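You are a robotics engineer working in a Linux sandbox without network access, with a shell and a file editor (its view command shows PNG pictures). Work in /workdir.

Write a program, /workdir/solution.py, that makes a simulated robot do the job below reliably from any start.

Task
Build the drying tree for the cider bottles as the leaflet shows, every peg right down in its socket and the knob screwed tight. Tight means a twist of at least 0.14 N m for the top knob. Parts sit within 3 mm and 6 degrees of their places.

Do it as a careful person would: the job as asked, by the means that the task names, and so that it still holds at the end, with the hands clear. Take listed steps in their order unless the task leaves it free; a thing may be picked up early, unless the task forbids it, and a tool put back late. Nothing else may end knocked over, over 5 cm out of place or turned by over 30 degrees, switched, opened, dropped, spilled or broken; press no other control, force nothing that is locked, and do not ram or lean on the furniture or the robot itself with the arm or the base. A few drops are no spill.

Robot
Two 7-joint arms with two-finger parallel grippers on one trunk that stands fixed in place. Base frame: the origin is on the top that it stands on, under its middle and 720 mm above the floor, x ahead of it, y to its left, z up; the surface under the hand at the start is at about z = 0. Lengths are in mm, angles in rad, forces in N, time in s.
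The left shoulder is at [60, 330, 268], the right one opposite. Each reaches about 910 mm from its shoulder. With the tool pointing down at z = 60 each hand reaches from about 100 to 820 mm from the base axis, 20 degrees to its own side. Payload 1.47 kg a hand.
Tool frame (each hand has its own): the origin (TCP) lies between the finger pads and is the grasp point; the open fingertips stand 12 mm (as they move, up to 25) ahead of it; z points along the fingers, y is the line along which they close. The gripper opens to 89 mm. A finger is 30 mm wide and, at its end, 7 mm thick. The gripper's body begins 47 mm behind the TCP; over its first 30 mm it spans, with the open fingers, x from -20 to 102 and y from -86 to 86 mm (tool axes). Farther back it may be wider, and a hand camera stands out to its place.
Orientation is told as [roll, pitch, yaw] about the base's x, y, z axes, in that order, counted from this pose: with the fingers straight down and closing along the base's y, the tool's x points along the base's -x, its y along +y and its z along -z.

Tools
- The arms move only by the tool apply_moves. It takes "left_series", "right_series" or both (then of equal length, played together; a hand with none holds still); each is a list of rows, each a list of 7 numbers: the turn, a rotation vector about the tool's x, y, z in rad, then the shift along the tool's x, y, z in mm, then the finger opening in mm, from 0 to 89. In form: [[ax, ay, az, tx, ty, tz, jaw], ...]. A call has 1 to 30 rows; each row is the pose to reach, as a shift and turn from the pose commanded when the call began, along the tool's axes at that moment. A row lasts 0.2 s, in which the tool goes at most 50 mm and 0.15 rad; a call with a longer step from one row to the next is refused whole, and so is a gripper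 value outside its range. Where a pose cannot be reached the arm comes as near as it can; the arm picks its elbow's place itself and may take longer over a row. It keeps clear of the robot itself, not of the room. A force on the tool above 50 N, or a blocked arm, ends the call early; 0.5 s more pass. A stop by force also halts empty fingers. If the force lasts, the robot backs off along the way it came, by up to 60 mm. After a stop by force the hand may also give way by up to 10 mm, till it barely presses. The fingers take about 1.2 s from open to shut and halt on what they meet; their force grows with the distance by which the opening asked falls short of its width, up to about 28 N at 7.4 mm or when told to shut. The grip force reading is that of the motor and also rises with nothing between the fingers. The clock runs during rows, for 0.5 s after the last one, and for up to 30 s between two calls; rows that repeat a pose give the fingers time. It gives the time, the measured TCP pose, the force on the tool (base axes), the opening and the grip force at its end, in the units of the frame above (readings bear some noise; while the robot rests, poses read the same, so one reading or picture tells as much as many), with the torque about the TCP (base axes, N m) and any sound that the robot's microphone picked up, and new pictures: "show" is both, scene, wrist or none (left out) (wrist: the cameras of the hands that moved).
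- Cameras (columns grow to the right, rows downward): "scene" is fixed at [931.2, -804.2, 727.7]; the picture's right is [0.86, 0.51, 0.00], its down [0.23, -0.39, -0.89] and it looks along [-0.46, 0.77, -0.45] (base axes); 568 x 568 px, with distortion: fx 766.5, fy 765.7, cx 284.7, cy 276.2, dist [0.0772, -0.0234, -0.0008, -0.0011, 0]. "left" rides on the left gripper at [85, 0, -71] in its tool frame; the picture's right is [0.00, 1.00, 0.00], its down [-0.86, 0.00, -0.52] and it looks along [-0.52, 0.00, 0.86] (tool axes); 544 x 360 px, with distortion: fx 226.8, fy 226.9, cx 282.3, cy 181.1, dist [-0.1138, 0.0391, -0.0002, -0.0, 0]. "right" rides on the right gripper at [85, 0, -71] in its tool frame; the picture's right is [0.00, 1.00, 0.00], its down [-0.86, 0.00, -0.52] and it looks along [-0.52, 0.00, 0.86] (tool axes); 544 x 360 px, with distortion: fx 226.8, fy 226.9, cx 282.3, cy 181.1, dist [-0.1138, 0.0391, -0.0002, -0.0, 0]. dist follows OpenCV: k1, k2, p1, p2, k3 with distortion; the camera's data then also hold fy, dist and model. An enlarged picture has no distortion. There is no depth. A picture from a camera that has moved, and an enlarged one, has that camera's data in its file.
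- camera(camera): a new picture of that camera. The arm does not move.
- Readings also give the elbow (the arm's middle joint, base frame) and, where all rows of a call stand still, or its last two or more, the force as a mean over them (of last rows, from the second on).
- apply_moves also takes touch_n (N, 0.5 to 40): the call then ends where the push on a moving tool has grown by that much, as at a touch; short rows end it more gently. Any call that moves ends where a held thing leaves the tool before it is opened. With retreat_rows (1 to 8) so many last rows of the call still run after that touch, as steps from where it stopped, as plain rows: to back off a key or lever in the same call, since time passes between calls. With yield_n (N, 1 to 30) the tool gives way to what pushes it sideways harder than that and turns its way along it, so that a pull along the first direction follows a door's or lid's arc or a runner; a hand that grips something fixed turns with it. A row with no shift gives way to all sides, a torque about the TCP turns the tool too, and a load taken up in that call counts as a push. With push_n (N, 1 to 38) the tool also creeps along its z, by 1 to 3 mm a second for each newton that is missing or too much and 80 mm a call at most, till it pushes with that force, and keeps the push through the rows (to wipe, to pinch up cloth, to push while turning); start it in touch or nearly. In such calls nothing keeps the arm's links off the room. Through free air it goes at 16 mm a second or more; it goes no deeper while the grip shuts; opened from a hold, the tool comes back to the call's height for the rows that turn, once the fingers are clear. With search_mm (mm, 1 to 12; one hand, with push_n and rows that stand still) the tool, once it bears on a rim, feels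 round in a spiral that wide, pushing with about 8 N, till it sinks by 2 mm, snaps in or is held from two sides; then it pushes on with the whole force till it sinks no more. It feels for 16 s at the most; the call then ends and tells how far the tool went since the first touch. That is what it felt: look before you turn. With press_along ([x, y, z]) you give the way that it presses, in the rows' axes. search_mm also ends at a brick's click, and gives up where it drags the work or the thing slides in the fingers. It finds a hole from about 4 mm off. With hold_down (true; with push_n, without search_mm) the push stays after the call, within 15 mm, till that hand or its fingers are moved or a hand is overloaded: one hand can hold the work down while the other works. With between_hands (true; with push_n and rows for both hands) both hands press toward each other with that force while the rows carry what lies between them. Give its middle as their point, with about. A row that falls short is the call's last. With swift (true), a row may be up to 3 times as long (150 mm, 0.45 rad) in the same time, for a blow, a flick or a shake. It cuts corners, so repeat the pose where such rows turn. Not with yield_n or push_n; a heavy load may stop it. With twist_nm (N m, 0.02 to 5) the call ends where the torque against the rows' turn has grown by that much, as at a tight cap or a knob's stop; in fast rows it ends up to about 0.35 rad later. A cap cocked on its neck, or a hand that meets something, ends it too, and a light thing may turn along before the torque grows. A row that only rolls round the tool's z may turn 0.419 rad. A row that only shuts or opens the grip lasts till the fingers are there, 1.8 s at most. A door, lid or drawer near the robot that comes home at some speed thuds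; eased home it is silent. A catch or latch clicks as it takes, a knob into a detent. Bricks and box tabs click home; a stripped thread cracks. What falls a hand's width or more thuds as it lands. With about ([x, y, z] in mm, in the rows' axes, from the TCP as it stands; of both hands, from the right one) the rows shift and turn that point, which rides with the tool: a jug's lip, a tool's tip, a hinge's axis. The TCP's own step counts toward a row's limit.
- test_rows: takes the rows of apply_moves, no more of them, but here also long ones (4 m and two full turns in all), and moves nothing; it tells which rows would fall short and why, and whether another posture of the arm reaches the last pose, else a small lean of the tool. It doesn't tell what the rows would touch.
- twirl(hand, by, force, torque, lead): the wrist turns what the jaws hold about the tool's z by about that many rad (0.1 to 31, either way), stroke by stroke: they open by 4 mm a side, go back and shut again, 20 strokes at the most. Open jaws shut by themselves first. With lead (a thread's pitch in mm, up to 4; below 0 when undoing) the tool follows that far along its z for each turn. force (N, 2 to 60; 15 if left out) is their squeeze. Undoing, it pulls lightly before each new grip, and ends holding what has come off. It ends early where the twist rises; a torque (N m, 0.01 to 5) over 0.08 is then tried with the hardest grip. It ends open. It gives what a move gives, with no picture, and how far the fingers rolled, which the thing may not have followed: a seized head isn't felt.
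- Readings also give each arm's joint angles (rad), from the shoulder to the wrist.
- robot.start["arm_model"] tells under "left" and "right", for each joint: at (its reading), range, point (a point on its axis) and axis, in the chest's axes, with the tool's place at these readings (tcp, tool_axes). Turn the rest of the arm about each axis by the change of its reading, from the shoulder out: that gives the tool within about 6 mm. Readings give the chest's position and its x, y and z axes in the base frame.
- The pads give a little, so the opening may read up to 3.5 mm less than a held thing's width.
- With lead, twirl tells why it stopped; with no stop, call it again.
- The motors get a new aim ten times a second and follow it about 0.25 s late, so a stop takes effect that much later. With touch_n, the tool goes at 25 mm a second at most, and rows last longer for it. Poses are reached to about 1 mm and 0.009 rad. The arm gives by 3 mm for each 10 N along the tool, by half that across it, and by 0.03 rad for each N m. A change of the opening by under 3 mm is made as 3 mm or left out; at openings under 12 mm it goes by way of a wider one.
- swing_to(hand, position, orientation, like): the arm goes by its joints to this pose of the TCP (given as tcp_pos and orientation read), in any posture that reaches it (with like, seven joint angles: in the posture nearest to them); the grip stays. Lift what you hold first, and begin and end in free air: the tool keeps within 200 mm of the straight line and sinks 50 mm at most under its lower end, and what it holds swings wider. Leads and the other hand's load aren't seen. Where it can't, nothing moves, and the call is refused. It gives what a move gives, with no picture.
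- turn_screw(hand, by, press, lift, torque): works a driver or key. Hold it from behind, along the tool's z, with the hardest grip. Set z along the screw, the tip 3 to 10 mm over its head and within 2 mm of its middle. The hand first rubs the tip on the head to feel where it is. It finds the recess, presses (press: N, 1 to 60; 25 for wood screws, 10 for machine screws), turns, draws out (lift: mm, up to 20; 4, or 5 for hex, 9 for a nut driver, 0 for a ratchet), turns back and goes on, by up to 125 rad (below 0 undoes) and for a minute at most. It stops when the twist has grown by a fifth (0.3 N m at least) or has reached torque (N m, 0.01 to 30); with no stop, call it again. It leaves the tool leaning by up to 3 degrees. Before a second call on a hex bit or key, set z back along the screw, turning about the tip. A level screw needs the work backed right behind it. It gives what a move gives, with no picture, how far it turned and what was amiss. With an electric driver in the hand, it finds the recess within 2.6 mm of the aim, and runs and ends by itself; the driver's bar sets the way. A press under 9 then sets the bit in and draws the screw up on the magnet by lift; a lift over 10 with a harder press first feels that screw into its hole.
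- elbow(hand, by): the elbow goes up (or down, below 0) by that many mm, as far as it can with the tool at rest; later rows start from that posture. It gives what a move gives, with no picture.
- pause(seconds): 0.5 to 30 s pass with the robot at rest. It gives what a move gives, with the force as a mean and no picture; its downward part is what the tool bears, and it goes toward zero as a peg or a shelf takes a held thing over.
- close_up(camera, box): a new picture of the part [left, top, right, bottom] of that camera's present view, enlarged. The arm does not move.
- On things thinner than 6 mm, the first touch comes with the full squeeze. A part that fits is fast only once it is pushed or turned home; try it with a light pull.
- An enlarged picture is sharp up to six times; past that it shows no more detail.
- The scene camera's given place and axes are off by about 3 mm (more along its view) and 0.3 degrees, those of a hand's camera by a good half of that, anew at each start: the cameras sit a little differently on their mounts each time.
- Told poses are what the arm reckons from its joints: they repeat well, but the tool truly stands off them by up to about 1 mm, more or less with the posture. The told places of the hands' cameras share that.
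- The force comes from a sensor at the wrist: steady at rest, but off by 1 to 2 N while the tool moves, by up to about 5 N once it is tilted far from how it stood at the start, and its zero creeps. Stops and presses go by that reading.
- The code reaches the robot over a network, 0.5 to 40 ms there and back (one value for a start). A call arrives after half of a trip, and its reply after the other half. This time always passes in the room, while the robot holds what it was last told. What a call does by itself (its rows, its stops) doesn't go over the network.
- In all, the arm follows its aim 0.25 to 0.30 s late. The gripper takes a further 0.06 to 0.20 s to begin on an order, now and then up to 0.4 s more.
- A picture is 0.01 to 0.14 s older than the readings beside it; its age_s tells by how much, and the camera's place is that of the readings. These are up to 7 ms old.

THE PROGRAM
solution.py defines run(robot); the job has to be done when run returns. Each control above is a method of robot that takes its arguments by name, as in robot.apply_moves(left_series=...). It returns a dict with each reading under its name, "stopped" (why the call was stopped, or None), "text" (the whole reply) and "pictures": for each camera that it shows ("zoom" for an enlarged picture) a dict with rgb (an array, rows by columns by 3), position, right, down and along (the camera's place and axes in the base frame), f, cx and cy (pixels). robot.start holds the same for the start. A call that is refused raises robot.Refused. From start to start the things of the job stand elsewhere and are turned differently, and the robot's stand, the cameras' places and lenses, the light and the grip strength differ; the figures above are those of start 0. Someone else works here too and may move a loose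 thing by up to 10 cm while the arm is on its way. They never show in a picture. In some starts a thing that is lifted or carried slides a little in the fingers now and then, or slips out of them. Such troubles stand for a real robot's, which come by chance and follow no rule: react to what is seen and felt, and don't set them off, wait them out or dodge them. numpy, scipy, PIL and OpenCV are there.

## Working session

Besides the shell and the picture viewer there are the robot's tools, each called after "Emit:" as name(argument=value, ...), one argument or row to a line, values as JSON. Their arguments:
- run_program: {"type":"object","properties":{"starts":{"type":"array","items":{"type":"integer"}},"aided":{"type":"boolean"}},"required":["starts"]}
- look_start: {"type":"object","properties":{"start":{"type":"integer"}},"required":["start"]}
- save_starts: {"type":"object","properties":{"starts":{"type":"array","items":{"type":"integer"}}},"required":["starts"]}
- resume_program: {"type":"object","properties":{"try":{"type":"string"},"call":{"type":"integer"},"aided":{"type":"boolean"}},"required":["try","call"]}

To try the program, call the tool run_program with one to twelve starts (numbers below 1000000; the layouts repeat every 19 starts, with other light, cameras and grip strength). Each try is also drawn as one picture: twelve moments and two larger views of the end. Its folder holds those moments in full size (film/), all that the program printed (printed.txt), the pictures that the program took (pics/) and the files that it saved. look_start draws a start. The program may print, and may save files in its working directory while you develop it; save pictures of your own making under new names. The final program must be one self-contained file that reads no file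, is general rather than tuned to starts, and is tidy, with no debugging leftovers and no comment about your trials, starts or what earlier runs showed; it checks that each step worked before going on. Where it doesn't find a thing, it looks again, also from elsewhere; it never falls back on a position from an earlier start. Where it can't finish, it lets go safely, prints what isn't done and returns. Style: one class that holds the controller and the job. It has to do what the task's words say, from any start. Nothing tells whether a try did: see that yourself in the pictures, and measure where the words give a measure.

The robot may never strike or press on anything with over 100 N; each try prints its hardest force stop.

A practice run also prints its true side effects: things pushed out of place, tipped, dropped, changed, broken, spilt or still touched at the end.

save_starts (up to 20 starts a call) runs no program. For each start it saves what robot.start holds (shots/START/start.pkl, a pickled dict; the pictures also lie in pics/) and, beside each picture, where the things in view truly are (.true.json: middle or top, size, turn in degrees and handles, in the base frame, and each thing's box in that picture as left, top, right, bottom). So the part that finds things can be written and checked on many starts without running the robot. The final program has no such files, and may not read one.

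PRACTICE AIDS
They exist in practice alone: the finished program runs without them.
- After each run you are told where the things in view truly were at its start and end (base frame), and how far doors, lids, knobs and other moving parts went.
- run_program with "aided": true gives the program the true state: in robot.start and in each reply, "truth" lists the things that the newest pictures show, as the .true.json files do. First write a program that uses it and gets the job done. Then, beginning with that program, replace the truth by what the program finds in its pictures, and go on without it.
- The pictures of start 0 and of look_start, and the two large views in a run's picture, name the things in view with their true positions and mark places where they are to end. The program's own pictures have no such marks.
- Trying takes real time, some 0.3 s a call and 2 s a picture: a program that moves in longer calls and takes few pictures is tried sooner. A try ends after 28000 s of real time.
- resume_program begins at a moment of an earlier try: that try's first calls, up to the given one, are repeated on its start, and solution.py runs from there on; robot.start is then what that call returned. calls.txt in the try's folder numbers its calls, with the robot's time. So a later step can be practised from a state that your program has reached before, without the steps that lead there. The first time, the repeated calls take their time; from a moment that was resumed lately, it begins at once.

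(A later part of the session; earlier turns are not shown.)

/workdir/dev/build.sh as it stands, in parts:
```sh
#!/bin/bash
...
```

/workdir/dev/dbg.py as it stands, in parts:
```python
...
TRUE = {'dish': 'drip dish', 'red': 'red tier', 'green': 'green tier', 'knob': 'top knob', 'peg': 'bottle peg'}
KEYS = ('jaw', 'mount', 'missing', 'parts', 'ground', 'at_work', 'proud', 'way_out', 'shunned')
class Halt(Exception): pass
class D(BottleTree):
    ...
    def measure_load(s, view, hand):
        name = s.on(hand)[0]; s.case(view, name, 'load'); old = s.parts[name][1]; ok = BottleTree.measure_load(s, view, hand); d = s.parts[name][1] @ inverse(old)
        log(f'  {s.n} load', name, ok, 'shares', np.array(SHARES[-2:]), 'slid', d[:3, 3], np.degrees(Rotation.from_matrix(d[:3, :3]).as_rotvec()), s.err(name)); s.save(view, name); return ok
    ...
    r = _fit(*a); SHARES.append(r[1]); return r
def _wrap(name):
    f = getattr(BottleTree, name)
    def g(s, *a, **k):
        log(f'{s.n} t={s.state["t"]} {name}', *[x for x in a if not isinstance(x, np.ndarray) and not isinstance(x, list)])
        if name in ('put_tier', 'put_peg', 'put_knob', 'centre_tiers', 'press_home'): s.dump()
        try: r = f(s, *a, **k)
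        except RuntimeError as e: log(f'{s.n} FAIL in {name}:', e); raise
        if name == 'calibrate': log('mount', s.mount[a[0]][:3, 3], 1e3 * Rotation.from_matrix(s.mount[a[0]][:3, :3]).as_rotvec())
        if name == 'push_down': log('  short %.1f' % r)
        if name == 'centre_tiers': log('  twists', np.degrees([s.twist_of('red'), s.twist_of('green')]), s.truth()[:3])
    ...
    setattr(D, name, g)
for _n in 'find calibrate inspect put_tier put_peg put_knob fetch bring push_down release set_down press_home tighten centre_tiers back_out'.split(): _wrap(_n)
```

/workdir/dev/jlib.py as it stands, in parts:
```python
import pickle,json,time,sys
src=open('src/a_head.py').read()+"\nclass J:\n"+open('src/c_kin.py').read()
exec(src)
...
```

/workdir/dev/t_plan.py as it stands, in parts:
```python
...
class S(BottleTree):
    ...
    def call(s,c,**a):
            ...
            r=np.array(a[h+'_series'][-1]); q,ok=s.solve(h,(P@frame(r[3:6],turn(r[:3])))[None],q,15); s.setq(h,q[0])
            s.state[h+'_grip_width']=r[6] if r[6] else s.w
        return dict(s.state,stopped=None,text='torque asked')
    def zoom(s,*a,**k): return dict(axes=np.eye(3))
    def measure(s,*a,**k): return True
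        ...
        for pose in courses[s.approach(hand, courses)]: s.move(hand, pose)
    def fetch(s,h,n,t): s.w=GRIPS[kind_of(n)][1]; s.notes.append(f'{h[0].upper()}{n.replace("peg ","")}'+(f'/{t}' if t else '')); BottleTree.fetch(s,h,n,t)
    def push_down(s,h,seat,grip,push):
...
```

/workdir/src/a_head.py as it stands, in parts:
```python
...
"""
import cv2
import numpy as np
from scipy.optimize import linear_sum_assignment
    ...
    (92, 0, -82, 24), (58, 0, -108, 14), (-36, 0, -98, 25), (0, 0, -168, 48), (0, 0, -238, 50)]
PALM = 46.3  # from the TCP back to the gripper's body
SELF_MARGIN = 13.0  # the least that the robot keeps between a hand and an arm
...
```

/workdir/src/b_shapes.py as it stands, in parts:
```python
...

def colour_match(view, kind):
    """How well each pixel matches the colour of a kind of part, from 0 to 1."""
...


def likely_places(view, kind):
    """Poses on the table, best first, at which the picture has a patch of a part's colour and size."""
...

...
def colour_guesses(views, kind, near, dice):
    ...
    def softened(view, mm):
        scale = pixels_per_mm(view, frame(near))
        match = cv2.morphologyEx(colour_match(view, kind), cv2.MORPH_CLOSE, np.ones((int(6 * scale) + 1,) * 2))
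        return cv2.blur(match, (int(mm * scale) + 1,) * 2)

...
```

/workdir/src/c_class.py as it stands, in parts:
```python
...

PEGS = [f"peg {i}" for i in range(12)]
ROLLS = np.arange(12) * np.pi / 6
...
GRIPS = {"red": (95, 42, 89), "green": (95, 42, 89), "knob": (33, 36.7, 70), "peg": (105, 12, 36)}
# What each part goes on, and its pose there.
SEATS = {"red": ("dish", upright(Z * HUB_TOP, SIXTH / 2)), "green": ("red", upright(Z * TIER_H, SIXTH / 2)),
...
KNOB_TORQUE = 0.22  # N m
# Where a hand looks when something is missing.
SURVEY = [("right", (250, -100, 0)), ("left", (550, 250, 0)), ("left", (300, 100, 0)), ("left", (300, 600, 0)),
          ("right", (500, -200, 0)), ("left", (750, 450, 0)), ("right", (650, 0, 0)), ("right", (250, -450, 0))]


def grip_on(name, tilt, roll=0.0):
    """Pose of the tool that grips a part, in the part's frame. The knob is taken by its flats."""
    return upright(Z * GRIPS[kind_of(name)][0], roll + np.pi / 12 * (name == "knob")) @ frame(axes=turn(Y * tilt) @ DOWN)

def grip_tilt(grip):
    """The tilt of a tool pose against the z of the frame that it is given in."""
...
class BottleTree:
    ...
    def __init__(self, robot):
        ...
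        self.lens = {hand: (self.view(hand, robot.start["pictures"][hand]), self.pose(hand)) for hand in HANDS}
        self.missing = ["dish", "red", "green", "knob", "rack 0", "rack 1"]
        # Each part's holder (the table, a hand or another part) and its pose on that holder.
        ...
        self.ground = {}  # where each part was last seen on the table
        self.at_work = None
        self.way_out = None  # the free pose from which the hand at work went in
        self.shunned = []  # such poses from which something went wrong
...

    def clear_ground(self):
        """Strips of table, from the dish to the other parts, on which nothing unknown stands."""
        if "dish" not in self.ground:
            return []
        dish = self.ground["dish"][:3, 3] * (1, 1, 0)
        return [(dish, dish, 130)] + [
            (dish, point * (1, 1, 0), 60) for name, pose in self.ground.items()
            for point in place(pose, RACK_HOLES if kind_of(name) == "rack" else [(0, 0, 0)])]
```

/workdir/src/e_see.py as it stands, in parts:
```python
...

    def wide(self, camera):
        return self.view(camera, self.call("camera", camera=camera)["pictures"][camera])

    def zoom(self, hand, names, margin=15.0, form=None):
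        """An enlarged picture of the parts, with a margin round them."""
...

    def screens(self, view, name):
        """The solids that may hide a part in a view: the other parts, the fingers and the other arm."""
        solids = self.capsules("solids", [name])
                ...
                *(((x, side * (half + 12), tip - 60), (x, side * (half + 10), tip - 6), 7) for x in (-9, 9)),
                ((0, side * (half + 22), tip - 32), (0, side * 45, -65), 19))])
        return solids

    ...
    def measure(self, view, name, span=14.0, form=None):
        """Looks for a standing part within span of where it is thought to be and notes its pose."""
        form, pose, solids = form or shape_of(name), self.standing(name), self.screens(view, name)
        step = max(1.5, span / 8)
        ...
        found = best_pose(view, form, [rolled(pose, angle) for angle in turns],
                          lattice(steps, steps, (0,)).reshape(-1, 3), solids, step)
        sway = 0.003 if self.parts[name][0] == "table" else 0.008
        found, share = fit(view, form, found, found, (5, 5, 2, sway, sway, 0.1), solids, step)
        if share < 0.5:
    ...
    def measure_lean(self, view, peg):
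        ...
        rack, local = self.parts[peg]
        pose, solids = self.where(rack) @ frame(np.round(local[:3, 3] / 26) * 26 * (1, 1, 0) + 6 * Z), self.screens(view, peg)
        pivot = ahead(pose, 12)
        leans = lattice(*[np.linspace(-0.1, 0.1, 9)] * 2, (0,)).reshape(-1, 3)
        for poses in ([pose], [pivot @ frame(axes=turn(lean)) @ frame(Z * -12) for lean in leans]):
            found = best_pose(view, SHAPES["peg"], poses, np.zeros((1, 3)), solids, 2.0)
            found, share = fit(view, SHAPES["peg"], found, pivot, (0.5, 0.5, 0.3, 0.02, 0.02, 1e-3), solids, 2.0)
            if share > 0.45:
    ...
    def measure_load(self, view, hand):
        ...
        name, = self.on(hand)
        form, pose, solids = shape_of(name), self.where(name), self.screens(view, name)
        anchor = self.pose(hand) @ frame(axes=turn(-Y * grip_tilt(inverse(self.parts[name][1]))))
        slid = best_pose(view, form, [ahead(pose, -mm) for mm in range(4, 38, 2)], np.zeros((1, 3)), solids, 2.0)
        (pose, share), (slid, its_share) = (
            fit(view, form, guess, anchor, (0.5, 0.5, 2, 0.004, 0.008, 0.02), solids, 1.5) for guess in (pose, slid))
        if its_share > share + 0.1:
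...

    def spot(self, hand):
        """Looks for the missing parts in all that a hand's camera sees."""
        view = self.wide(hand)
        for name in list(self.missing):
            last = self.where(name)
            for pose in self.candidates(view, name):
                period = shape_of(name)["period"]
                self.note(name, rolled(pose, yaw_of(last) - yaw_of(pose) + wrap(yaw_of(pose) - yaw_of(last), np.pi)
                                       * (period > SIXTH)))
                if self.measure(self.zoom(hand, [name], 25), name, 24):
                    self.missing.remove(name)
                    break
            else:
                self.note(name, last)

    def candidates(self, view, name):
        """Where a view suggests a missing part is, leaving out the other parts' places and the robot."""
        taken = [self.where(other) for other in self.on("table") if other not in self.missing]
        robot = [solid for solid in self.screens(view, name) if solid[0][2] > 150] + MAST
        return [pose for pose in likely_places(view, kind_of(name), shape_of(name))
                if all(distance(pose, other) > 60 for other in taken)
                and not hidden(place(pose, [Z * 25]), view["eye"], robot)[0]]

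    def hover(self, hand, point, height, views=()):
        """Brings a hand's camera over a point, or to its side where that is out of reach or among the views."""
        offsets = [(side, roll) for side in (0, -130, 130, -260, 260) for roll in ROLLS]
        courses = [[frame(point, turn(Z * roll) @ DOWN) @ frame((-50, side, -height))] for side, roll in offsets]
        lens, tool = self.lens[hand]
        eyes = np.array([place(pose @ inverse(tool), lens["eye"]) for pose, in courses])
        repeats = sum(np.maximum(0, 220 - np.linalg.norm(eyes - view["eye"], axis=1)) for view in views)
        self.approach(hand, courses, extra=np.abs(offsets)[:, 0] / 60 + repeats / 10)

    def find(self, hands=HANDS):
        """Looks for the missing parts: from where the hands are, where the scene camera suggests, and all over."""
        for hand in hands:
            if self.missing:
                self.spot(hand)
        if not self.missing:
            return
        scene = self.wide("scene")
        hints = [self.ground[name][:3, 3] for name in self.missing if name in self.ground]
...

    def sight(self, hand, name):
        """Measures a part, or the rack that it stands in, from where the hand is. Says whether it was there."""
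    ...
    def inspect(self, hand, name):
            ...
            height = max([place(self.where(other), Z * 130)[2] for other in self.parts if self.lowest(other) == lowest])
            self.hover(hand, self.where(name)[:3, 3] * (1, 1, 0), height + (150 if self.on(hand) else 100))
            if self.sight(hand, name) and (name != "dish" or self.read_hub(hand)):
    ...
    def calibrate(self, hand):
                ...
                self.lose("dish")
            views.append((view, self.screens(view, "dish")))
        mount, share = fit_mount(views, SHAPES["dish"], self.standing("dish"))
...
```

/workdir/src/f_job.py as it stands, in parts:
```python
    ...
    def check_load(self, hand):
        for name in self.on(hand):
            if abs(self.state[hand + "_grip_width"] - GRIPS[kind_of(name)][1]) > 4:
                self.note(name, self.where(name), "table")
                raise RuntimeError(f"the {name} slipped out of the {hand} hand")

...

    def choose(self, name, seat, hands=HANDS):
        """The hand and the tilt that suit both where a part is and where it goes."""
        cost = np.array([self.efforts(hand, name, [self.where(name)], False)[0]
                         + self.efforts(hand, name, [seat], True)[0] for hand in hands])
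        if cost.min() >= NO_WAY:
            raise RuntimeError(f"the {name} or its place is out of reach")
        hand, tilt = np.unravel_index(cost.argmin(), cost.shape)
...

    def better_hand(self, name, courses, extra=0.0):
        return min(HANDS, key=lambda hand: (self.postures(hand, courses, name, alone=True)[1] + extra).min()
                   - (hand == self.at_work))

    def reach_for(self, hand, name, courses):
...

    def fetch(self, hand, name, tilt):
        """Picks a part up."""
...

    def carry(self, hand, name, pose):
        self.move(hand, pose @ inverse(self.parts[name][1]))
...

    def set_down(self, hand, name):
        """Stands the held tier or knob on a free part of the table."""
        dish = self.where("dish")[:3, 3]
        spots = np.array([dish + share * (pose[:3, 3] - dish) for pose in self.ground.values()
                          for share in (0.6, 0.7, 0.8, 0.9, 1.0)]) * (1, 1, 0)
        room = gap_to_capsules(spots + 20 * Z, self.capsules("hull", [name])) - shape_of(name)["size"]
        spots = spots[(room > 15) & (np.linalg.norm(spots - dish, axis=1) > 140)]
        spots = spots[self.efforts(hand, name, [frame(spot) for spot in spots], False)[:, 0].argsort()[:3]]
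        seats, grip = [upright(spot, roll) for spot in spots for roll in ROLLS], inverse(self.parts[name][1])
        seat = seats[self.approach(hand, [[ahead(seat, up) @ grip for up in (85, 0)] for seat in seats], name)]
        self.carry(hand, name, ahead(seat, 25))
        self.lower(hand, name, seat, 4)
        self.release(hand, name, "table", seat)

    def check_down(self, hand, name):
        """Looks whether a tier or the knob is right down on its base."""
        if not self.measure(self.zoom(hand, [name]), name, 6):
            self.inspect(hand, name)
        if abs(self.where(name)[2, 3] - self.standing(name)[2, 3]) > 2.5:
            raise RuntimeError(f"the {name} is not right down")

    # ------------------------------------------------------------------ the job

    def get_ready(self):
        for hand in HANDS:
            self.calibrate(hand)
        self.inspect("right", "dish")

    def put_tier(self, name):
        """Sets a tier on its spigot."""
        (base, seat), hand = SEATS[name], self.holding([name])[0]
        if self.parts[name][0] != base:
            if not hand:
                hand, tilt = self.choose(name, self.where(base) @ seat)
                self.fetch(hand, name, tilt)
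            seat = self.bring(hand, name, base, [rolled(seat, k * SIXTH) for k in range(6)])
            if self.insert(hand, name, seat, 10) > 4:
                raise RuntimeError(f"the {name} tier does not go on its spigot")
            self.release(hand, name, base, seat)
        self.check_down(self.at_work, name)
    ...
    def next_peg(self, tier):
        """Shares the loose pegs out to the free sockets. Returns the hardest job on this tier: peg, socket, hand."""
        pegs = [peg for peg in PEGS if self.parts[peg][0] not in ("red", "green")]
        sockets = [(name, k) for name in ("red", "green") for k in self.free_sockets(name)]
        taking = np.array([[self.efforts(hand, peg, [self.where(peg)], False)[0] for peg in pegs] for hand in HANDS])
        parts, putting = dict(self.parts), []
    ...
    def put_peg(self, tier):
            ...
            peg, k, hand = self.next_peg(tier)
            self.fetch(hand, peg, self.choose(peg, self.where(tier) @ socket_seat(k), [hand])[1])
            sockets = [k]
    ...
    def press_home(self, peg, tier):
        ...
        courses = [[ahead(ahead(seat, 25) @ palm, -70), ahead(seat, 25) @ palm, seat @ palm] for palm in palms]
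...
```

```bash
cd /workdir && cat dev/t_coarse.py && python - <<'E'
p='src/b_shapes.py'; s=open(p).read()
a=s.index('def colour_match'); b=s.index('def likely_places')
s=s[:a]+'''def colour_match(view, kind, glint=5):
    """How well each pixel matches the colour of a kind of part, from 0 to 1. Glints so many pixels wide are filled."""
    tone = np.log((view["image"] + 0.05) / (view["table"] + 0.05))
    red, blue, light = tone[..., 0] - tone[..., 1], tone[..., 2] - tone[..., 1], tone.mean(2)
    if kind == "knob":
        match = np.clip(-2.5 * light - 0.8, 0, 1) * np.clip(2.5 - 7 * np.hypot(red, blue - 0.08), 0, 1)
    else:
        its_red, its_blue, its_light, spread = COLOURS[kind]
        strength = its_red ** 2 + its_blue ** 2
        along, across = (red * its_red + blue * its_blue) / strength, (red * its_blue - blue * its_red) / strength
        match = np.clip(2.5 * along - 3.5 * abs(across) - 0.5, 0, 1) * np.exp(-((light - its_light) / spread) ** 4)
    return cv2.morphologyEx(match, cv2.MORPH_CLOSE, np.ones((glint, glint)))


'''+s[b:]
s=s.replace('''        match = cv2.morphologyEx(colour_match(view, kind), cv2.MORPH_CLOSE, np.ones((int(6 * scale) + 1,) * 2))
        return cv2.blur(match, (int(mm * scale) + 1,) * 2)''','''        return cv2.blur(colour_match(view, kind, int(6 * scale) + 1), (int(mm * scale) + 1,) * 2)''')
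open(p,'w').write(s)

p='src/c_class.py'; s=open(p).read()
s=s.replace('''# What each part goes on''','''# For a fallen part: the heights on it at which it may be taken, and the tilt at which it lies still.
FALLEN = {"red": ((85, 105), 2.0), "green": ((85, 105), 1.92), "knob": ((24,), np.pi / 2)}
LEANS = np.linspace(-1.05, 1.05, 15)  # of the tool, from the vertical
# What each part goes on''')
s=s.replace('''        self.at_work = None
''','''        self.upset = False  # once something has fallen, a missing tier or knob may lie anyhow
        self.fallen = set()  # those that are known not to stand on the table
        self.at_work = None
''')
a=s.index('    def clear_ground')
s=s[:a]+'''    def clear_ground(self):
        """Strips of table, from the dish to the other parts, on which nothing unknown stands.

        For fallen parts more room is needed. The leaflet is behind the racks, so the tiers' side of them is added.
        """
        if "dish" not in self.ground:
            return []
        flat = {name: pose[:3, 3] * (1, 1, 0) for name, pose in self.ground.items()}
        strips = [(flat["dish"], flat["dish"], 130)] + [
            (flat["dish"], point * (1, 1, 0), 60) for name, pose in self.ground.items()
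            for point in place(pose, RACK_HOLES if kind_of(name) == "rack" else [(0, 0, 0)])]
        if self.fallen:
            a, b = flat["rack 0"], flat["rack 1"]
            front = unit(np.cross(Z, b - a))
            front *= 220 * np.sign(front @ (flat["red"] + flat["green"] + flat["knob"] - 3 * a))
            strips.append((a + front + (a - b) / 4, b + front + (b - a) / 4, 220))
        return strips
'''
open(p,'w').write(s)

p='src/e_see.py'; s=open(p).read()
s=s.replace('''    def wide(self, camera):
        return self.view(camera, self.call("camera", camera=camera)["pictures"][camera])
''','''    def wide(self, camera):
        view = self.view(camera, self.call("camera", camera=camera)["pictures"][camera])
        return dict(view, table=table_colour(view))
''')
s=s.replace('''    def screens(self, view, name):
        """The solids that may hide a part in a view: the other parts, the fingers and the other arm."""''','''    def screened(self, view, name):
        """The view with the solids that may hide a part in it: the other parts, the fingers and the other arm."""''')
s=s.replace('''-65), 19))])
        return solids''','''-65), 19))])
        return dict(view, screens=solids)''')
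s=s.replace('form, pose, solids = form or shape_of(name), self.standing(name), self.screens(view, name)','form, pose, view = form or shape_of(name), self.standing(name), self.screened(view, name)')
s=s.replace('''turns],
                          lattice(steps, steps, (0,)).reshape(-1, 3), solids, step)''','''turns], step,
                          lattice(steps, steps, (0,)).reshape(-1, 3))''')
s=s.replace('fit(view, form, found, found, (5, 5, 2, sway, sway, 0.1), solids, step)','fit([view], form, found, found, (5, 5, 2, sway, sway, 0.1), step)')
s=s.replace('''        pose, solids = self.where(rack) @ frame(np.round(local[:3, 3] / 26) * 26 * (1, 1, 0) + 6 * Z), self.screens(view, peg)
        pivot = ahead(pose, 12)
''','''        pose = self.where(rack) @ frame(np.round(local[:3, 3] / 26) * 26 * (1, 1, 0) + 6 * Z)
        view, pivot = self.screened(view, peg), ahead(pose, 12)
''')
s=s.replace('best_pose(view, SHAPES["peg"], poses, np.zeros((1, 3)), solids, 2.0)','best_pose(view, SHAPES["peg"], poses, 2.0)')
s=s.replace('fit(view, SHAPES["peg"], found, pivot, (0.5, 0.5, 0.3, 0.02, 0.02, 1e-3), solids, 2.0)','fit([view], SHAPES["peg"], found, pivot, (0.5, 0.5, 0.3, 0.02, 0.02, 1e-3), 2.0)')
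s=s.replace('form, pose, solids = shape_of(name), self.where(name), self.screens(view, name)','form, pose, view = shape_of(name), self.where(name), self.screened(view, name)')
s=s.replace('range(4, 38, 2)], np.zeros((1, 3)), solids, 2.0)','range(4, 38, 2)], 2.0)')
s=s.replace('fit(view, form, guess, anchor, (0.5, 0.5, 2, 0.004, 0.008, 0.02), solids, 1.5)','fit([view], form, guess, anchor, (0.5, 0.5, 2, 0.004, 0.008, 0.02), 1.5)')
s=s.replace('views.append((view, self.screens(view, "dish")))','views.append(self.screened(view, "dish"))')
a=s.index('    def spot'); b=s.index('    def sight')
s=s[:a]+'''    def spot(self, hand):
        """Looks for the missing parts in all that a hand's camera sees."""
        view = self.wide(hand)
        for name, poses in [(name, self.candidates(view, name)) for name in self.missing]:
            last = self.where(name)
            for pose in poses:
                turned = wrap(yaw_of(pose) - yaw_of(last), np.pi) if kind_of(name) == "rack" else 0.0
                self.note(name, upright(pose[:3, 3], yaw_of(last) + turned))
                if (self.circle(name) if self.upset and name in FALLEN
                        else self.measure(self.zoom(hand, [name], 25), name, 24)):
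                    self.missing.remove(name)
                    break
            else:
                self.note(name, last)

    def candidates(self, view, name):
        """The best places at which a view suggests a missing part is, leaving out the robot and the other racks."""
        taken = [self.where(other) for other in self.on("table")
                 if other not in self.missing and (kind_of(other) == kind_of(name) or not self.upset)]
        robot = [solid for solid in self.screened(view, name)["screens"] if solid[0][2] > 150] + MAST
        return [pose for pose in likely_places(view, kind_of(name))
                if all(distance(pose, other) > 60 for other in taken)
                and (name not in self.ground or distance(pose, self.where(name)) < 500)
                and not hidden(place(pose, [Z * 25]), view["eye"], robot)[0]][:3]

    def circle(self, name):
        """Looks from three sides at a part that may lie anyhow about where it is noted. Says whether it is there."""
        try:
            hand = self.hover(self.where(name)[:3, 3], 260)
            wide = self.wide(hand)
            near = [pose for pose in self.candidates(wide, name) if distance(pose, self.where(name)) < 90]
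            if not near:
                return False
            self.note(name, near[0])
            views = []
            for _ in range(3):
                if views:
                    self.hover(near[0][:3, 3], 260, [hand], views)
                views.append(dict(self.screened(self.zoom(hand, [name], 45), name), table=wide["table"]))
        except RuntimeError:
            return False
        pose, share = fit_fallen(views, name, place(near[0], Z * 25), self.dice)
        if share < 0.42:
            return False
        self.note(name, pose)
        if tilt_of(pose) < 0.2 and pose[2, 3] < 4 and self.measure(views[-1], name, 8):
            self.fallen.discard(name)
        else:
            self.fallen.add(name)
            self.ground["fallen " + name] = pose @ frame(SHAPES[name]["body"].mean(0))
        return True

    def hover(self, point, height, hands=None, views=()):
        """Brings a hand's camera over a point, or to its side where that is out of reach or has given a view.

        Returns which hand that is.
        """
        hand = hands[0] if hands else "left" if point[1] > 0 else "right"
        offsets = [(back, side, roll) for back, side in VANTAGES for roll in ROLLS]
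        courses = [[frame(point, turn(Z * roll) @ DOWN) @ frame((back, side, -height))] for back, side, roll in offsets]
        lens, tool = self.lens[hand]
        eyes = np.array([place(pose @ inverse(tool), lens["eye"]) for pose, in courses])
        repeats = sum(np.maximum(0, 170 - np.linalg.norm(eyes - view["eye"], axis=1)) for view in views)
        self.approach(hand, courses, extra=np.array([np.hypot(back + 50, side) for back, side, _ in offsets]) / 60
                      + repeats / 15)
        return hand

    def find(self, hands=HANDS):
        """Looks for the missing parts: from where the hands are, where the scene camera suggests, and all over."""
        for hand in hands:
            if self.missing:
                self.spot(hand)
        if not self.missing:
            return
        scene = self.wide("scene")
        hints = [self.where(name) for name in self.missing if name in self.ground]
        hints += [pose for name in self.missing for pose in self.candidates(scene, name)[:1]]
        for point in [hint[:3, 3] for hint in hints] + SURVEY:
            try:
                self.spot(self.hover(point, 390))
            except RuntimeError:
                continue
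            if not self.missing:
                return
        self.upset = True
        raise RuntimeError("not found: " + ", ".join(self.missing))

'''+s[b:]
s=s.replace("self.hover(hand, self.where(name)[:3, 3] * (1, 1, 0), height + (150 if self.on(hand) else 100))","self.hover(self.where(name)[:3, 3] * (1, 1, 0), height + (150 if self.on(hand) else 100), hand)")
s=s.replace("def hover(self, point, height, hands=None, views=()):","def hover(self, point, height, hand=None, views=()):").replace('hand = hands[0] if hands else "left" if point[1] > 0 else "right"','hand = hand or ("left" if point[1] > 0 else "right")').replace("260, [hand], views)","260, hand, views)")
open(p,'w').write(s)

p='src/c_class.py'; s=open(p).read()
a=s.index('# Where a hand looks when'); b=s.index('def grip_on')
s=s[:a]+'''# Where a hand looks when something is missing.
SURVEY = [(250, -100, 0), (550, 250, 0), (300, 100, 0), (300, 600, 0), (500, -200, 0), (750, 450, 0), (650, 0, 0),
          (250, -450, 0)]
VANTAGES = [(-50, 0), (50, 0), (-20, -130), (-20, 130), (0, -260), (0, 260)]  # of the tool from what it looks at


'''+s[b:]
open(p,'w').write(s)

p='src/f_job.py'; s=open(p).read()
s=s.replace('''            if abs(self.state[hand + "_grip_width"] - GRIPS[kind_of(name)][1]) > 4:
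                self.note(name, self.where(name), "table")
                raise''','''            if abs(self.state[hand + "_grip_width"] - GRIPS[kind_of(name)][1]) > 4 or self.state[hand + "_grasp_force"] < 8:
                self.note(name, upright(self.where(name)[:3, 3] * (1, 1, 0), 0.0), "table")
                self.missing.append(name)
                self.upset = True
                raise''')
s=s.replace('''    def choose(self, name, seat, hands=HANDS):''','''    def choose(self, name, seat, hands=HANDS, most_tilt=1.0):''')
s=s.replace('''True)[0] for hand in hands])
        if cost.min()''','''True)[0] for hand in hands])
        cost += NO_WAY * (np.abs(TILTS) > most_tilt)
        if cost.min()''')
a=s.index('    def fetch'); b=s.index('    def carry')
s=s[:a]+'''    def grasp(self, hand, name, height):
        """Shuts the fingers on a part at this height on it."""
        if abs(self.set_jaw(hand, 0) - GRIPS[kind_of(name)][1]) > 3:
            self.lose(name)
        held = inverse(self.pose(hand)) @ self.where(name)
        self.parts[name] = hand, shifted(held, -Y * place(held, Z * height))

    def fetch(self, name, hand, tilt):
        """Picks a standing part up."""
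        self.reach_for(hand, name, self.pick_courses(name, self.where(name), tilt))
        self.grasp(hand, name, GRIPS[kind_of(name)][0])
        self.move(hand, shifted(self.pose(hand), 35 * self.where(name)[:3, 2]), pace=10, settle=0)
        self.move(hand, shifted(self.pose(hand), 105 * Z))

    def pick_up(self, name):
        """Picks a fallen part up, leaning the hand toward the part's top as far as there is room."""
        pose, form = self.where(name), SHAPES[name]
        heights, tools = zip(*fallen_grips(name, pose))
        courses, tilts = [[ahead(tool, -85), tool] for tool in tools], np.array([tilt_of(inverse(pose) @ tool) for tool in tools])
        balls = np.array(HAND_BALLS)
        room = gap_to_capsules(np.array([place(tool, balls[:, :3]) for tool in tools]), placed(pose, form["hull"]))
        extra = 15 * (np.pi - tilts) + NO_WAY * (room < balls[:, 3]).any(1)
        jaws, self.jaw = self.jaw, dict.fromkeys(HANDS, GRIPS[name][1] + 22)
        hand, self.jaw = self.better_hand(name, courses, extra), jaws
        self.set_jaw(hand, GRIPS[name][1] + 22)
        chosen = self.approach(hand, courses, name, extra)
        self.move(hand, ahead(tools[chosen], -45), settle=0)
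        if self.line(hand, tools[chosen], pace=5, touch_n=5):
            self.lose(name)
        self.grasp(hand, name, heights[chosen])
        lifted = shifted(self.pose(hand), 25 * Z)
        self.move(hand, lifted, pace=10)
        ways = [[shifted(lifted, way * mm) for mm in (35, 70, 110)] for way in (Z, -lifted[:3, 2])]
        self.move(hand, min(ways, key=lambda way: self.postures(hand, [[stop] for stop in way])[1].sum())[-1])

    def take(self, name, seat):
        """Gets a tier or the knob into a hand, held as its seat needs. Returns that hand."""
        most_tilt = 1.0
        for _ in range(9):
            hand = self.holding([name])[0]
            if not hand and name in self.fallen:
                self.pick_up(name)
            elif not hand:
                self.fetch(name, *self.choose(name, seat, HANDS, most_tilt))
            elif name in self.fallen or name == "knob" and abs(grip_tilt(inverse(self.parts[name][1]))) > 0.1:
                self.set_down(hand, name)
                most_tilt = 0.0 if name == "knob" else 1.0
                if name in self.fallen:
                    self.missing.append(name)
                    self.find([hand])
            else:
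                return hand
        raise RuntimeError(f"can't get a good hold of the {name}")

'''+s[b:]
a=s.index('    def set_down'); b=s.index('    def check_down')
s=s[:a]+'''    def set_down(self, hand, name):
        """Stands the held part on a free part of the table, or lays it there if it is held too badly for that."""
        dish, body, held = self.where("dish")[:3, 3], shape_of(name)["body"], self.parts[name][1]
        spots = np.array([dish + share * (pose[:3, 3] - dish) for pose in self.ground.values()
                          for share in (0.6, 0.8, 1.0)]) * (1, 1, 0)
        spots = spots[np.linalg.norm(spots - dish, axis=1) > 140]
        effort = np.minimum(self.efforts(hand, name, [frame(spot) for spot in spots], False)[:, 0], 100)
        rests = [(np.eye(4), 0)]
        if name in self.fallen:
            poses = [frame(axes=turn(Y * lean) @ DOWN @ held[:3, :3]) for lean in LEANS]
            rests += [(pose, 200) for pose in poses if abs(tilt_of(pose) - FALLEN[name][1]) < 0.1]
        seats, extra, others = [], [], self.capsules("hull", [name])
        for (spot, cost), (rest, its_cost), roll in product(zip(spots, effort), rests, ROLLS):
            points = place(rolled(np.eye(4), roll) @ rest, body)
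            at = spot - (*points.mean(0)[:2], points[:, 2].min())
            if gap_to_capsules(points + at, others).min() > 18:
                seats.append(upright(at, roll) @ rest)
                extra.append(cost + its_cost)
        if not seats:
            raise RuntimeError(f"there is no room to set the {name} down")
        grip = inverse(held)
        courses = [[shifted(seat, 85 * Z) @ grip, seat @ grip, ahead(seat @ grip, -85)] for seat in seats]
        seat = seats[self.approach(hand, courses, name, np.array(extra))]
        self.carry(hand, name, shifted(seat, 35 * Z))
        self.line(hand, shifted(seat, -8 * Z) @ grip, pace=2, touch_n=4)
        self.release(hand, name, "table", seat)

'''+s[b:]
s=s.replace('''        (base, seat), hand = SEATS[name], self.holding([name])[0]
        if self.parts[name][0] != base:
            if not hand:
                hand, tilt = self.choose(name, self.where(base) @ seat)
                self.fetch(hand, name, tilt)
''','''        base, seat = SEATS[name]
        if self.parts[name][0] != base:
            hand = self.take(name, self.where(base) @ seat)
''')
s=s.replace("self.fetch(hand, peg, self.choose(peg, self.where(tier) @ socket_seat(k), [hand])[1])","self.fetch(peg, *self.choose(peg, self.where(tier) @ socket_seat(k), [hand]))")
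s=s.replace('''        seat, hand = SEATS["knob"][1], self.holding(["knob"])[0]
''','''        seat = SEATS["knob"][1]
''')
s=s.replace('''            if not hand:
                hand, tilt = self.choose("knob", self.where("green") @ seat)
                self.fetch(hand, "knob", tilt)
            if abs(grip_tilt(inverse(self.parts["knob"][1]))) > 0.1:
                self.set_down(hand, "knob")
                self.fetch(hand, "knob", 0.0)
''','''            hand = self.take("knob", self.where("green") @ seat)
''')
open(p,'w').write(s)

p='src/c_class.py'; s=open(p).read()
s=s.replace('''def grip_tilt(grip):''','''def fallen_grips(name, pose):
    """Heights on a fallen part and tool poses to grip it there, with the fingers level and clear of the floor."""
    axis, floor = pose[:3, 2], max(0.0, place(pose, SHAPES[name]["body"])[:, 2].min())
    rolls = ROLLS if abs(axis[2]) > 0.95 else ROLLS[::3] if name == "knob" else ROLLS[::6]
    for height, roll, lean in product(FALLEN[name][0], rolls + np.arctan2(axis[1], axis[0]), LEANS):
        tool = ahead(frame(place(pose, Z * height), turn(Z * roll) @ turn(Y * lean) @ DOWN), -10)
        yield height, shifted(tool, Z * max(0.0, floor + 3 - place(tool, FINGER_ENDS)[:, 2].min()))


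def grip_tilt(grip):''')
open(p,'w').write(s)
p='src/a_head.py'; s=open(p).read()
s=s.replace('import cv2\n','from itertools import product\n\nimport cv2\n')
s=s.replace('PALM = 46.3','FINGER_ENDS = [(-15, 0, 23), (15, 0, 23)]  # the corners of the fingers as they grip\nPALM = 46.3')
open(p,'w').write(s)
E
grep -n "screens\|solids" src/e_see.py dev/dbg.py
```

```text
exec(open('dev/lib.py').read())
t0=time.time()
for i in range(19):
    j=mk(i); P=true_poses(truth_of(i)); row=[]
    for cam in('scene','left','right'):
        v=j.view(cam,j.robot.start['pictures'][cam])
        for name in('dish','red','green','knob','rack 0'):
            c=j.candidates(v,name); tr=[p for n,p in P.items() if kind_of(n)==kind_of(name)]
            vis=sum(bool(in_picture(v,project(v,place(p,Z*30)),15)) for p in tr)
            e=[min([distance(p,q) for q in tr]+[999]) for p in c]
            row.append(f"{name[:2]}{vis}:"+','.join('%d'%x if x<60 else 'x' for x in e))
        row.append('|')
    print(i,' '.join(row))
print(time.time()-t0)
src/e_see.py:28:        """The view with the solids that may hide a part in it: the other parts, the fingers and the other arm."""
src/e_see.py:29:        solids = self.capsules("solids", [name])
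src/e_see.py:32:                solids += [(p - 0.8 * r * Z, p + 0.8 * r * Z, r) for p, _, r in self.balls(hand)]
src/e_see.py:36:            solids += placed(self.pose(hand), [rod for side in (-1, 1) for rod in (
src/e_see.py:40:        return dict(view, screens=solids)
src/e_see.py:112:        robot = [solid for solid in self.screened(view, name)["screens"] if solid[0][2] > 150] + MAST
dev/dbg.py:41:        pts = outline(form or shape_of(name), s.where(name), view['eye'], s.screens(view, name))[0]
```

```bash
cd /workdir && python - <<'E'
p='src/c_class.py'; s=open(p).read()
s=s.replace("        if self.fallen:\n","        if self.upset and all(name in flat for name in THINGS):\n")
s=s.replace('''self.missing = ["dish", "red", "green", "knob", "rack 0", "rack 1"]''','self.missing = list(THINGS)')
s=s.replace('PEGS = [','THINGS = ("dish", "red", "green", "knob", "rack 0", "rack 1")\nPEGS = [')
s=s.replace("abs(axis[2]) > 0.95","abs(axis[2]) > 0.99")
open(p,'w').write(s)
p='src/e_see.py'; s=open(p).read()
s=s.replace('def candidates(self, view, name):','def candidates(self, view, name, within=500.0):')
s=s.replace('self.where(name)) < 500)','self.where(name)) < within)')
s=s.replace('near = [pose for pose in self.candidates(wide, name) if distance(pose, self.where(name)) < 90]','near = self.candidates(wide, name, 90)')
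s=s.replace('''            hand = self.hover(self.where(name)[:3, 3], 260)
''','''            hand = self.hover(self.where(name)[:3, 3], 260)
            self.set_jaw(hand, 89)
''')
open(p,'w').write(s)
p='src/f_job.py'; s=open(p).read()
s=s.replace('''    def better_hand(self, name, courses, extra=0.0):
        return min(HANDS, key=lambda hand: (self.postures(hand, courses, name, alone=True)[1] + extra).min()
                   - (hand == self.at_work))
''','''    def better_hand(self, name, courses, jaw, extra=0.0):
        """The hand that suits the courses better. Its fingers are opened so wide."""
        jaws, self.jaw = self.jaw, dict.fromkeys(HANDS, jaw)
        cost = {hand: (self.postures(hand, courses, name, alone=True)[1] + extra).min() for hand in HANDS}
        hand, self.jaw = min(HANDS, key=lambda hand: cost[hand] - (hand == self.at_work)), jaws
        self.set_jaw(hand, jaw)
        return hand
''')
s=s.replace('''        jaws, self.jaw = self.jaw, dict.fromkeys(HANDS, GRIPS[name][1] + 22)
        hand, self.jaw = self.better_hand(name, courses, extra), jaws
        self.set_jaw(hand, GRIPS[name][1] + 22)
''','''        hand = self.better_hand(name, courses, GRIPS[name][1] + 22, extra)
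''')
s=s.replace('''        hand = self.better_hand(peg, courses, extra)
        self.set_jaw(hand, GRIPS["peg"][2])
''','''        hand = self.better_hand(peg, courses, GRIPS["peg"][2], extra)
''')
s=s.replace('''            hand = self.better_hand("green", courses)
            self.set_jaw(hand, GRIPS["green"][2])
''','''            hand = self.better_hand("green", courses, GRIPS["green"][2])
''')
s=s.replace('''                self.missing.append(name)
                self.upset = True
''','''                self.missing += [name] if name in FALLEN else []
                self.upset = True
''')
s=s.replace('''pegs = [peg for peg in PEGS if self.parts[peg][0] not in ("red", "green")]
        sockets = [(name, k) for name in ("red", "green") for k in self.free_sockets(name)]
''','''pegs = self.on("rack 0") + self.on("rack 1")
        sockets = [(name, k) for name in ("red", "green") for k in self.free_sockets(name)]
        if len(pegs) < len(sockets):
            raise RuntimeError("a peg has been dropped")
''')
open(p,'w').write(s)

p='dev/dbg.py'; s=open(p).read()
s=s.replace("'way_out', 'shunned')","'way_out', 'shunned', 'upset', 'fallen')")
s=s.replace("pts = outline(form or shape_of(name), s.where(name), view['eye'], s.screens(view, name))[0]","pts = outline(s.screened(view, name), form or shape_of(name), s.where(name))[0]")
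s=s.replace("ok = BottleTree.measure_load(s, view, hand); d","BottleTree.measure_load(s, view, hand); ok = ''; d")
s=s.replace("if name in ('put_tier', 'put_peg', 'put_knob', 'centre_tiers', 'press_home'): s.dump()","if name in ('put_tier', 'put_peg', 'put_knob', 'centre_tiers', 'press_home', 'pick_up', 'find', 'set_down'): s.dump()")
s=s.replace("        if name == 'push_down'","        if name == 'circle': log('  circle', r, s.where(a[0])[:3, 3], s.err(a[0]), s.fallen)\n        if name == 'push_down'")
s=s.replace("'find calibrate","'circle pick_up take find calibrate")
s=s.replace("def _wrap(name):","""_ff = fit_fallen; NF = [0]
def fit_fallen(views, kind, near, dice):
    p, share = _ff(views, kind, near, dice); NF[0] += 1; log('  fit_fallen', NF[0], kind, near, 'share %.2f' % share, p[:3, 3], 'tilt %.0f' % np.degrees(tilt_of(p))); ims = []
    for v in views:
        im = (v['image'] * 255).astype(np.uint8)
        for u in project(v, outline(v, SHAPES[kind], p)[0]): cv2.circle(im, tuple(int(x) for x in np.round(u)), 1, (255, 255, 0), -1)
        ims.append(cv2.resize(im, (544, 360)))
    cv2.imwrite(f'fall{NF[0]:02d}_{kind}.jpg', np.hstack(ims)[..., ::-1])
    pickle.dump(dict(views=[dict(v, image=cv2.imencode('.png', np.round(v['image'] * 255).astype(np.uint8))[1]) for v in views], kind=kind, near=near, pose=p, share=share), open(f'fall{NF[0]:02d}_{kind}.pkl', 'wb'))
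    return p, share
def _wrap(name):""")
s=s.replace("        try: r = f(s, *a, **k)\n","        try: r = f(s, *a, **k)\n").replace("        log(f'{s.n} t={s.state[\"t\"]} {name}'","        if name == 'find' and not s.missing: return\n        log(f'{s.n} t={s.state[\"t\"]} {name}'")
open(p,'w').write(s)
p='dev/t_plan.py'; s=open(p).read()
s=s.replace("def fetch(s,h,n,t): s.w","def fetch(s,n,h,t): s.w").replace("BottleTree.fetch(s,h,n,t)","BottleTree.fetch(s,n,h,t)").replace("s.state[h+'_grip_width']=r[6] if r[6] else s.w","s.state[h+'_grip_width']=r[6] if r[6] else s.w; s.state[h+'_grasp_force']=25")
s=s.replace("def zoom(s,*a,**k)","def screened(s,v,n): return v\n    def zoom(s,*a,**k)")
open(p,'w').write(s)
p='dev/t_coarse.py'; s=open(p).read()
s=s.replace("['pictures'][cam])\n","['pictures'][cam]); v['table']=table_colour(v)\n")
open(p,'w').write(s)
E
cat > dev/dropy.py <<'E'
class S(D):
    keep = False; pegs = False; todo = ('red', 'green', 'knob')
    def let_fall(s, hand, name, when):
        if s.plan.get(name) != when: return
        del s.plan[name]; log('DROP', name, when, s.where(name)[:3, 3]); s.drops.append(f'{name}@{when}')
        BottleTree.set_jaw(s, hand, 89); BottleTree.set_jaw(s, hand, 0); s.check_load(hand)
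    def bring(s, hand, name, base, seats):
        s.let_fall(hand, name, 'lift')
        if s.plan.get(name) == 'way':
            top, goal = s.where(name)[:3, 3], poised(name, s.where(base) @ seats[0])[:3, 3]; at = top + s.rng.uniform(0.2, 0.7) * (goal - top) + 20 * Z
            try: s.approach(hand, [[upright(at, r) @ inverse(s.parts[name][1])] for r in ROLLS], name)
            except RuntimeError: pass
            s.way_out = None; s.let_fall(hand, name, 'way')
        return D.bring(s, hand, name, base, seats)
    def measure_load(s, view, hand):
        s.let_fall(hand, s.on(hand)[0], 'poised'); return D.measure_load(s, view, hand)
    def put_pegs(s, tier):
        if s.pegs and tier == 'red': D.put_pegs(s, tier)
    def free_sockets(s, tier): return D.free_sockets(s, tier)
    def centre_tiers(s): pass
    def tighten(s, hand): raise Halt('knob on the stud')
def run(robot):
    j = S(robot); j.drops = []; j.rng = np.random.default_rng(int(robot.start['pictures']['scene']['rgb'].sum()))
    j.plan = {n: j.rng.choice(['lift', 'way', 'way', 'poised']) for n in j.todo}; t0 = time.process_time()
    try: j.build()
    except Halt as e: print('HALT', e)
    print(j.drops, 'calls', j.n, 't', j.state['t'], 'cpu %.0f' % (time.process_time() - t0))
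E
export OMP_NUM_THREADS=1; dev/build.sh dropy; (python dev/t_coarse.py > tmp/r.txt 2>&1 & python dev/t_plan.py 1 13 > tmp/k.txt 2>&1; wait); cat tmp/r.txt tmp/k.txt
```

```text
1548 solution.py
0 di1:19 re1:7 gr1:20 kn1:7,x,x ra2:9,12 | di1:6 re0: gr1:1 kn1:4,x,x ra1:3 | di1:3 re1:11,x gr0: kn0:x,x ra0: |
1 di1:x re1:x,19 gr1:x,15 kn1:x,x,x ra2:x,x,x | di1:5 re0: gr1:6 kn1:5,x,x ra1:0 | di0:1 re0: gr1:7,x,x kn1:5,x ra0:5 |
2 di1:13 re1:10 gr1:26 kn1:x,x,x ra2:46,29,x | di1:7 re0: gr1:8 kn1:5,x,x ra1:5,x | di1:7 re0: gr1:14,x kn1:8,x ra1:7 |
3 di1:10 re1:12,x gr1:10 kn1:39,x,x ra2:25 | di1:3 re0: gr1:8 kn1:5,x,x ra1:3 | di1:3 re0: gr1:10 kn1:x,x ra1:3 |
4 di1:18 re1:7,x gr1:7 kn1:7,x,x ra2:17,22 | di1:2 re0: gr1:12 kn1:x,x,x ra1:2 | di1:4 re0: gr1:2,x kn1:21,x ra0:39 |
5 di1:4 re1:10 gr1:10 kn1:31,x,x ra2:14,14,x | di1:1 re0: gr1:10 kn1:3,x,x ra1:4,x | di1:1 re1:15 gr1:24,x kn1:x,x ra1:0 |
6 di1:14 re1:10,x,x gr1:18,x kn1:x,x,x ra2:43,28 | di1:6 re0: gr1:6 kn1:x,2,x ra1:3 | di1:2 re0: gr1:x kn1:x,x ra1:6 |
7 di1:34 re1:15,x gr1:24 kn1:x,x,x ra2:12,21 | di1:5 re0: gr1: kn1:5,x,x ra1:6 | di1:1 re0:21 gr1:5 kn1:3,x,x ra1:6 |
8 di1:9 re1:1,x gr1:1 kn1:26,x,x ra2:3,11 | di1:2 re0:x gr1:4 kn1:x,3,x ra1:2 | di1:5 re0: gr1:10 kn1:x,8 ra0: |
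9 di1:6 re1:6,x gr1:0 kn1:9,x,x ra2:6,13 | di1:2 re0: gr1:5 kn1:4,x,x ra1:1 | di1:2 re1:2 gr1:11,x kn1:x,x,x ra1:6 |
10 di1:16 re1:21 gr1:7 kn1:5,x,x ra2:16,46 | di1:1 re0: gr1: kn1:7,x,x ra1:4 | di1:1 re0: gr1:7,x,x kn1:x,x,x ra1:2 |
11 di1:24 re1:27,x gr1:7 kn1:x,10,x ra2:19,49 | di1:1 re0: gr1:8 kn1:2,x,x ra1:2 | di0:4 re0: gr1:8 kn1:5,x ra0:5 |
12 di1:18 re1:5,x gr1:4,x kn1:21,x,x ra2:32 | di1:4 re0: gr1:4 kn1:5,x,x ra1:6 | di1:4 re0: gr1:17,x kn1:5,x,x ra1:7 |
13 di1:11 re1:11 gr1:30 kn1:7,x,x ra2:7,13 | di1:6 re0:12 gr1: kn1:9,x,x ra1:7 | di0: re1:14 gr0:21,x kn0:x,x ra0: |
14 di1:26 re1:10,x gr1:20 kn1:8,x,x ra2:10,8 | di1:3 re0: gr1:4 kn1:5,x,x ra1: | di1:5 re0: gr1:9 kn1: ra0:42 |
15 di1:15 re1:14 gr1:19 kn1:37,x,x ra2:36,45,x | di1:5 re0: gr1:4 kn1:x,x,x ra1:5,x | di1:7 re0: gr1:5,x,x kn1:x,x ra1:13 |
16 di1:6 re1:3 gr1:17 kn1:24,x,x ra2:44,x,8 | di1:4 re0: gr1:5 kn1:3,x,x ra1:1,x,x | di1:1 re0: gr1:4,x kn1:x,x ra1:1,x |
17 di1:12 re1:13 gr1:7 kn1:x,27,x ra2:8,8 | di1:1 re0: gr1:14 kn1:10,x,x ra1:3 | di1:4 re1:14 gr1: kn1:x,x,x ra1:3 |
18 di1:3 re1:5 gr1:15 kn1:x,x,x ra2:18,34,x | di0: re0: gr1:8 kn1:3,x,x ra1:1,x | di1:3 re0: gr1:x kn1:5 ra0: |
12.760908365249634
1 55s 431 120 Lred L9 p-0.3 R4 L2 L8 L0 L10 Lgreen Lknob/0.3 Lknob R3 L1 R5 L7 L11 L6
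13 49s 404 105 Rred L6/-0.8 [13] p-0.8 R5 L8 L2 L1 L0 Lgreen Lknob L11/-0.3 [10] p-0.6 L7/-0.3 p-0.3 L9 L10 L4 L3
```

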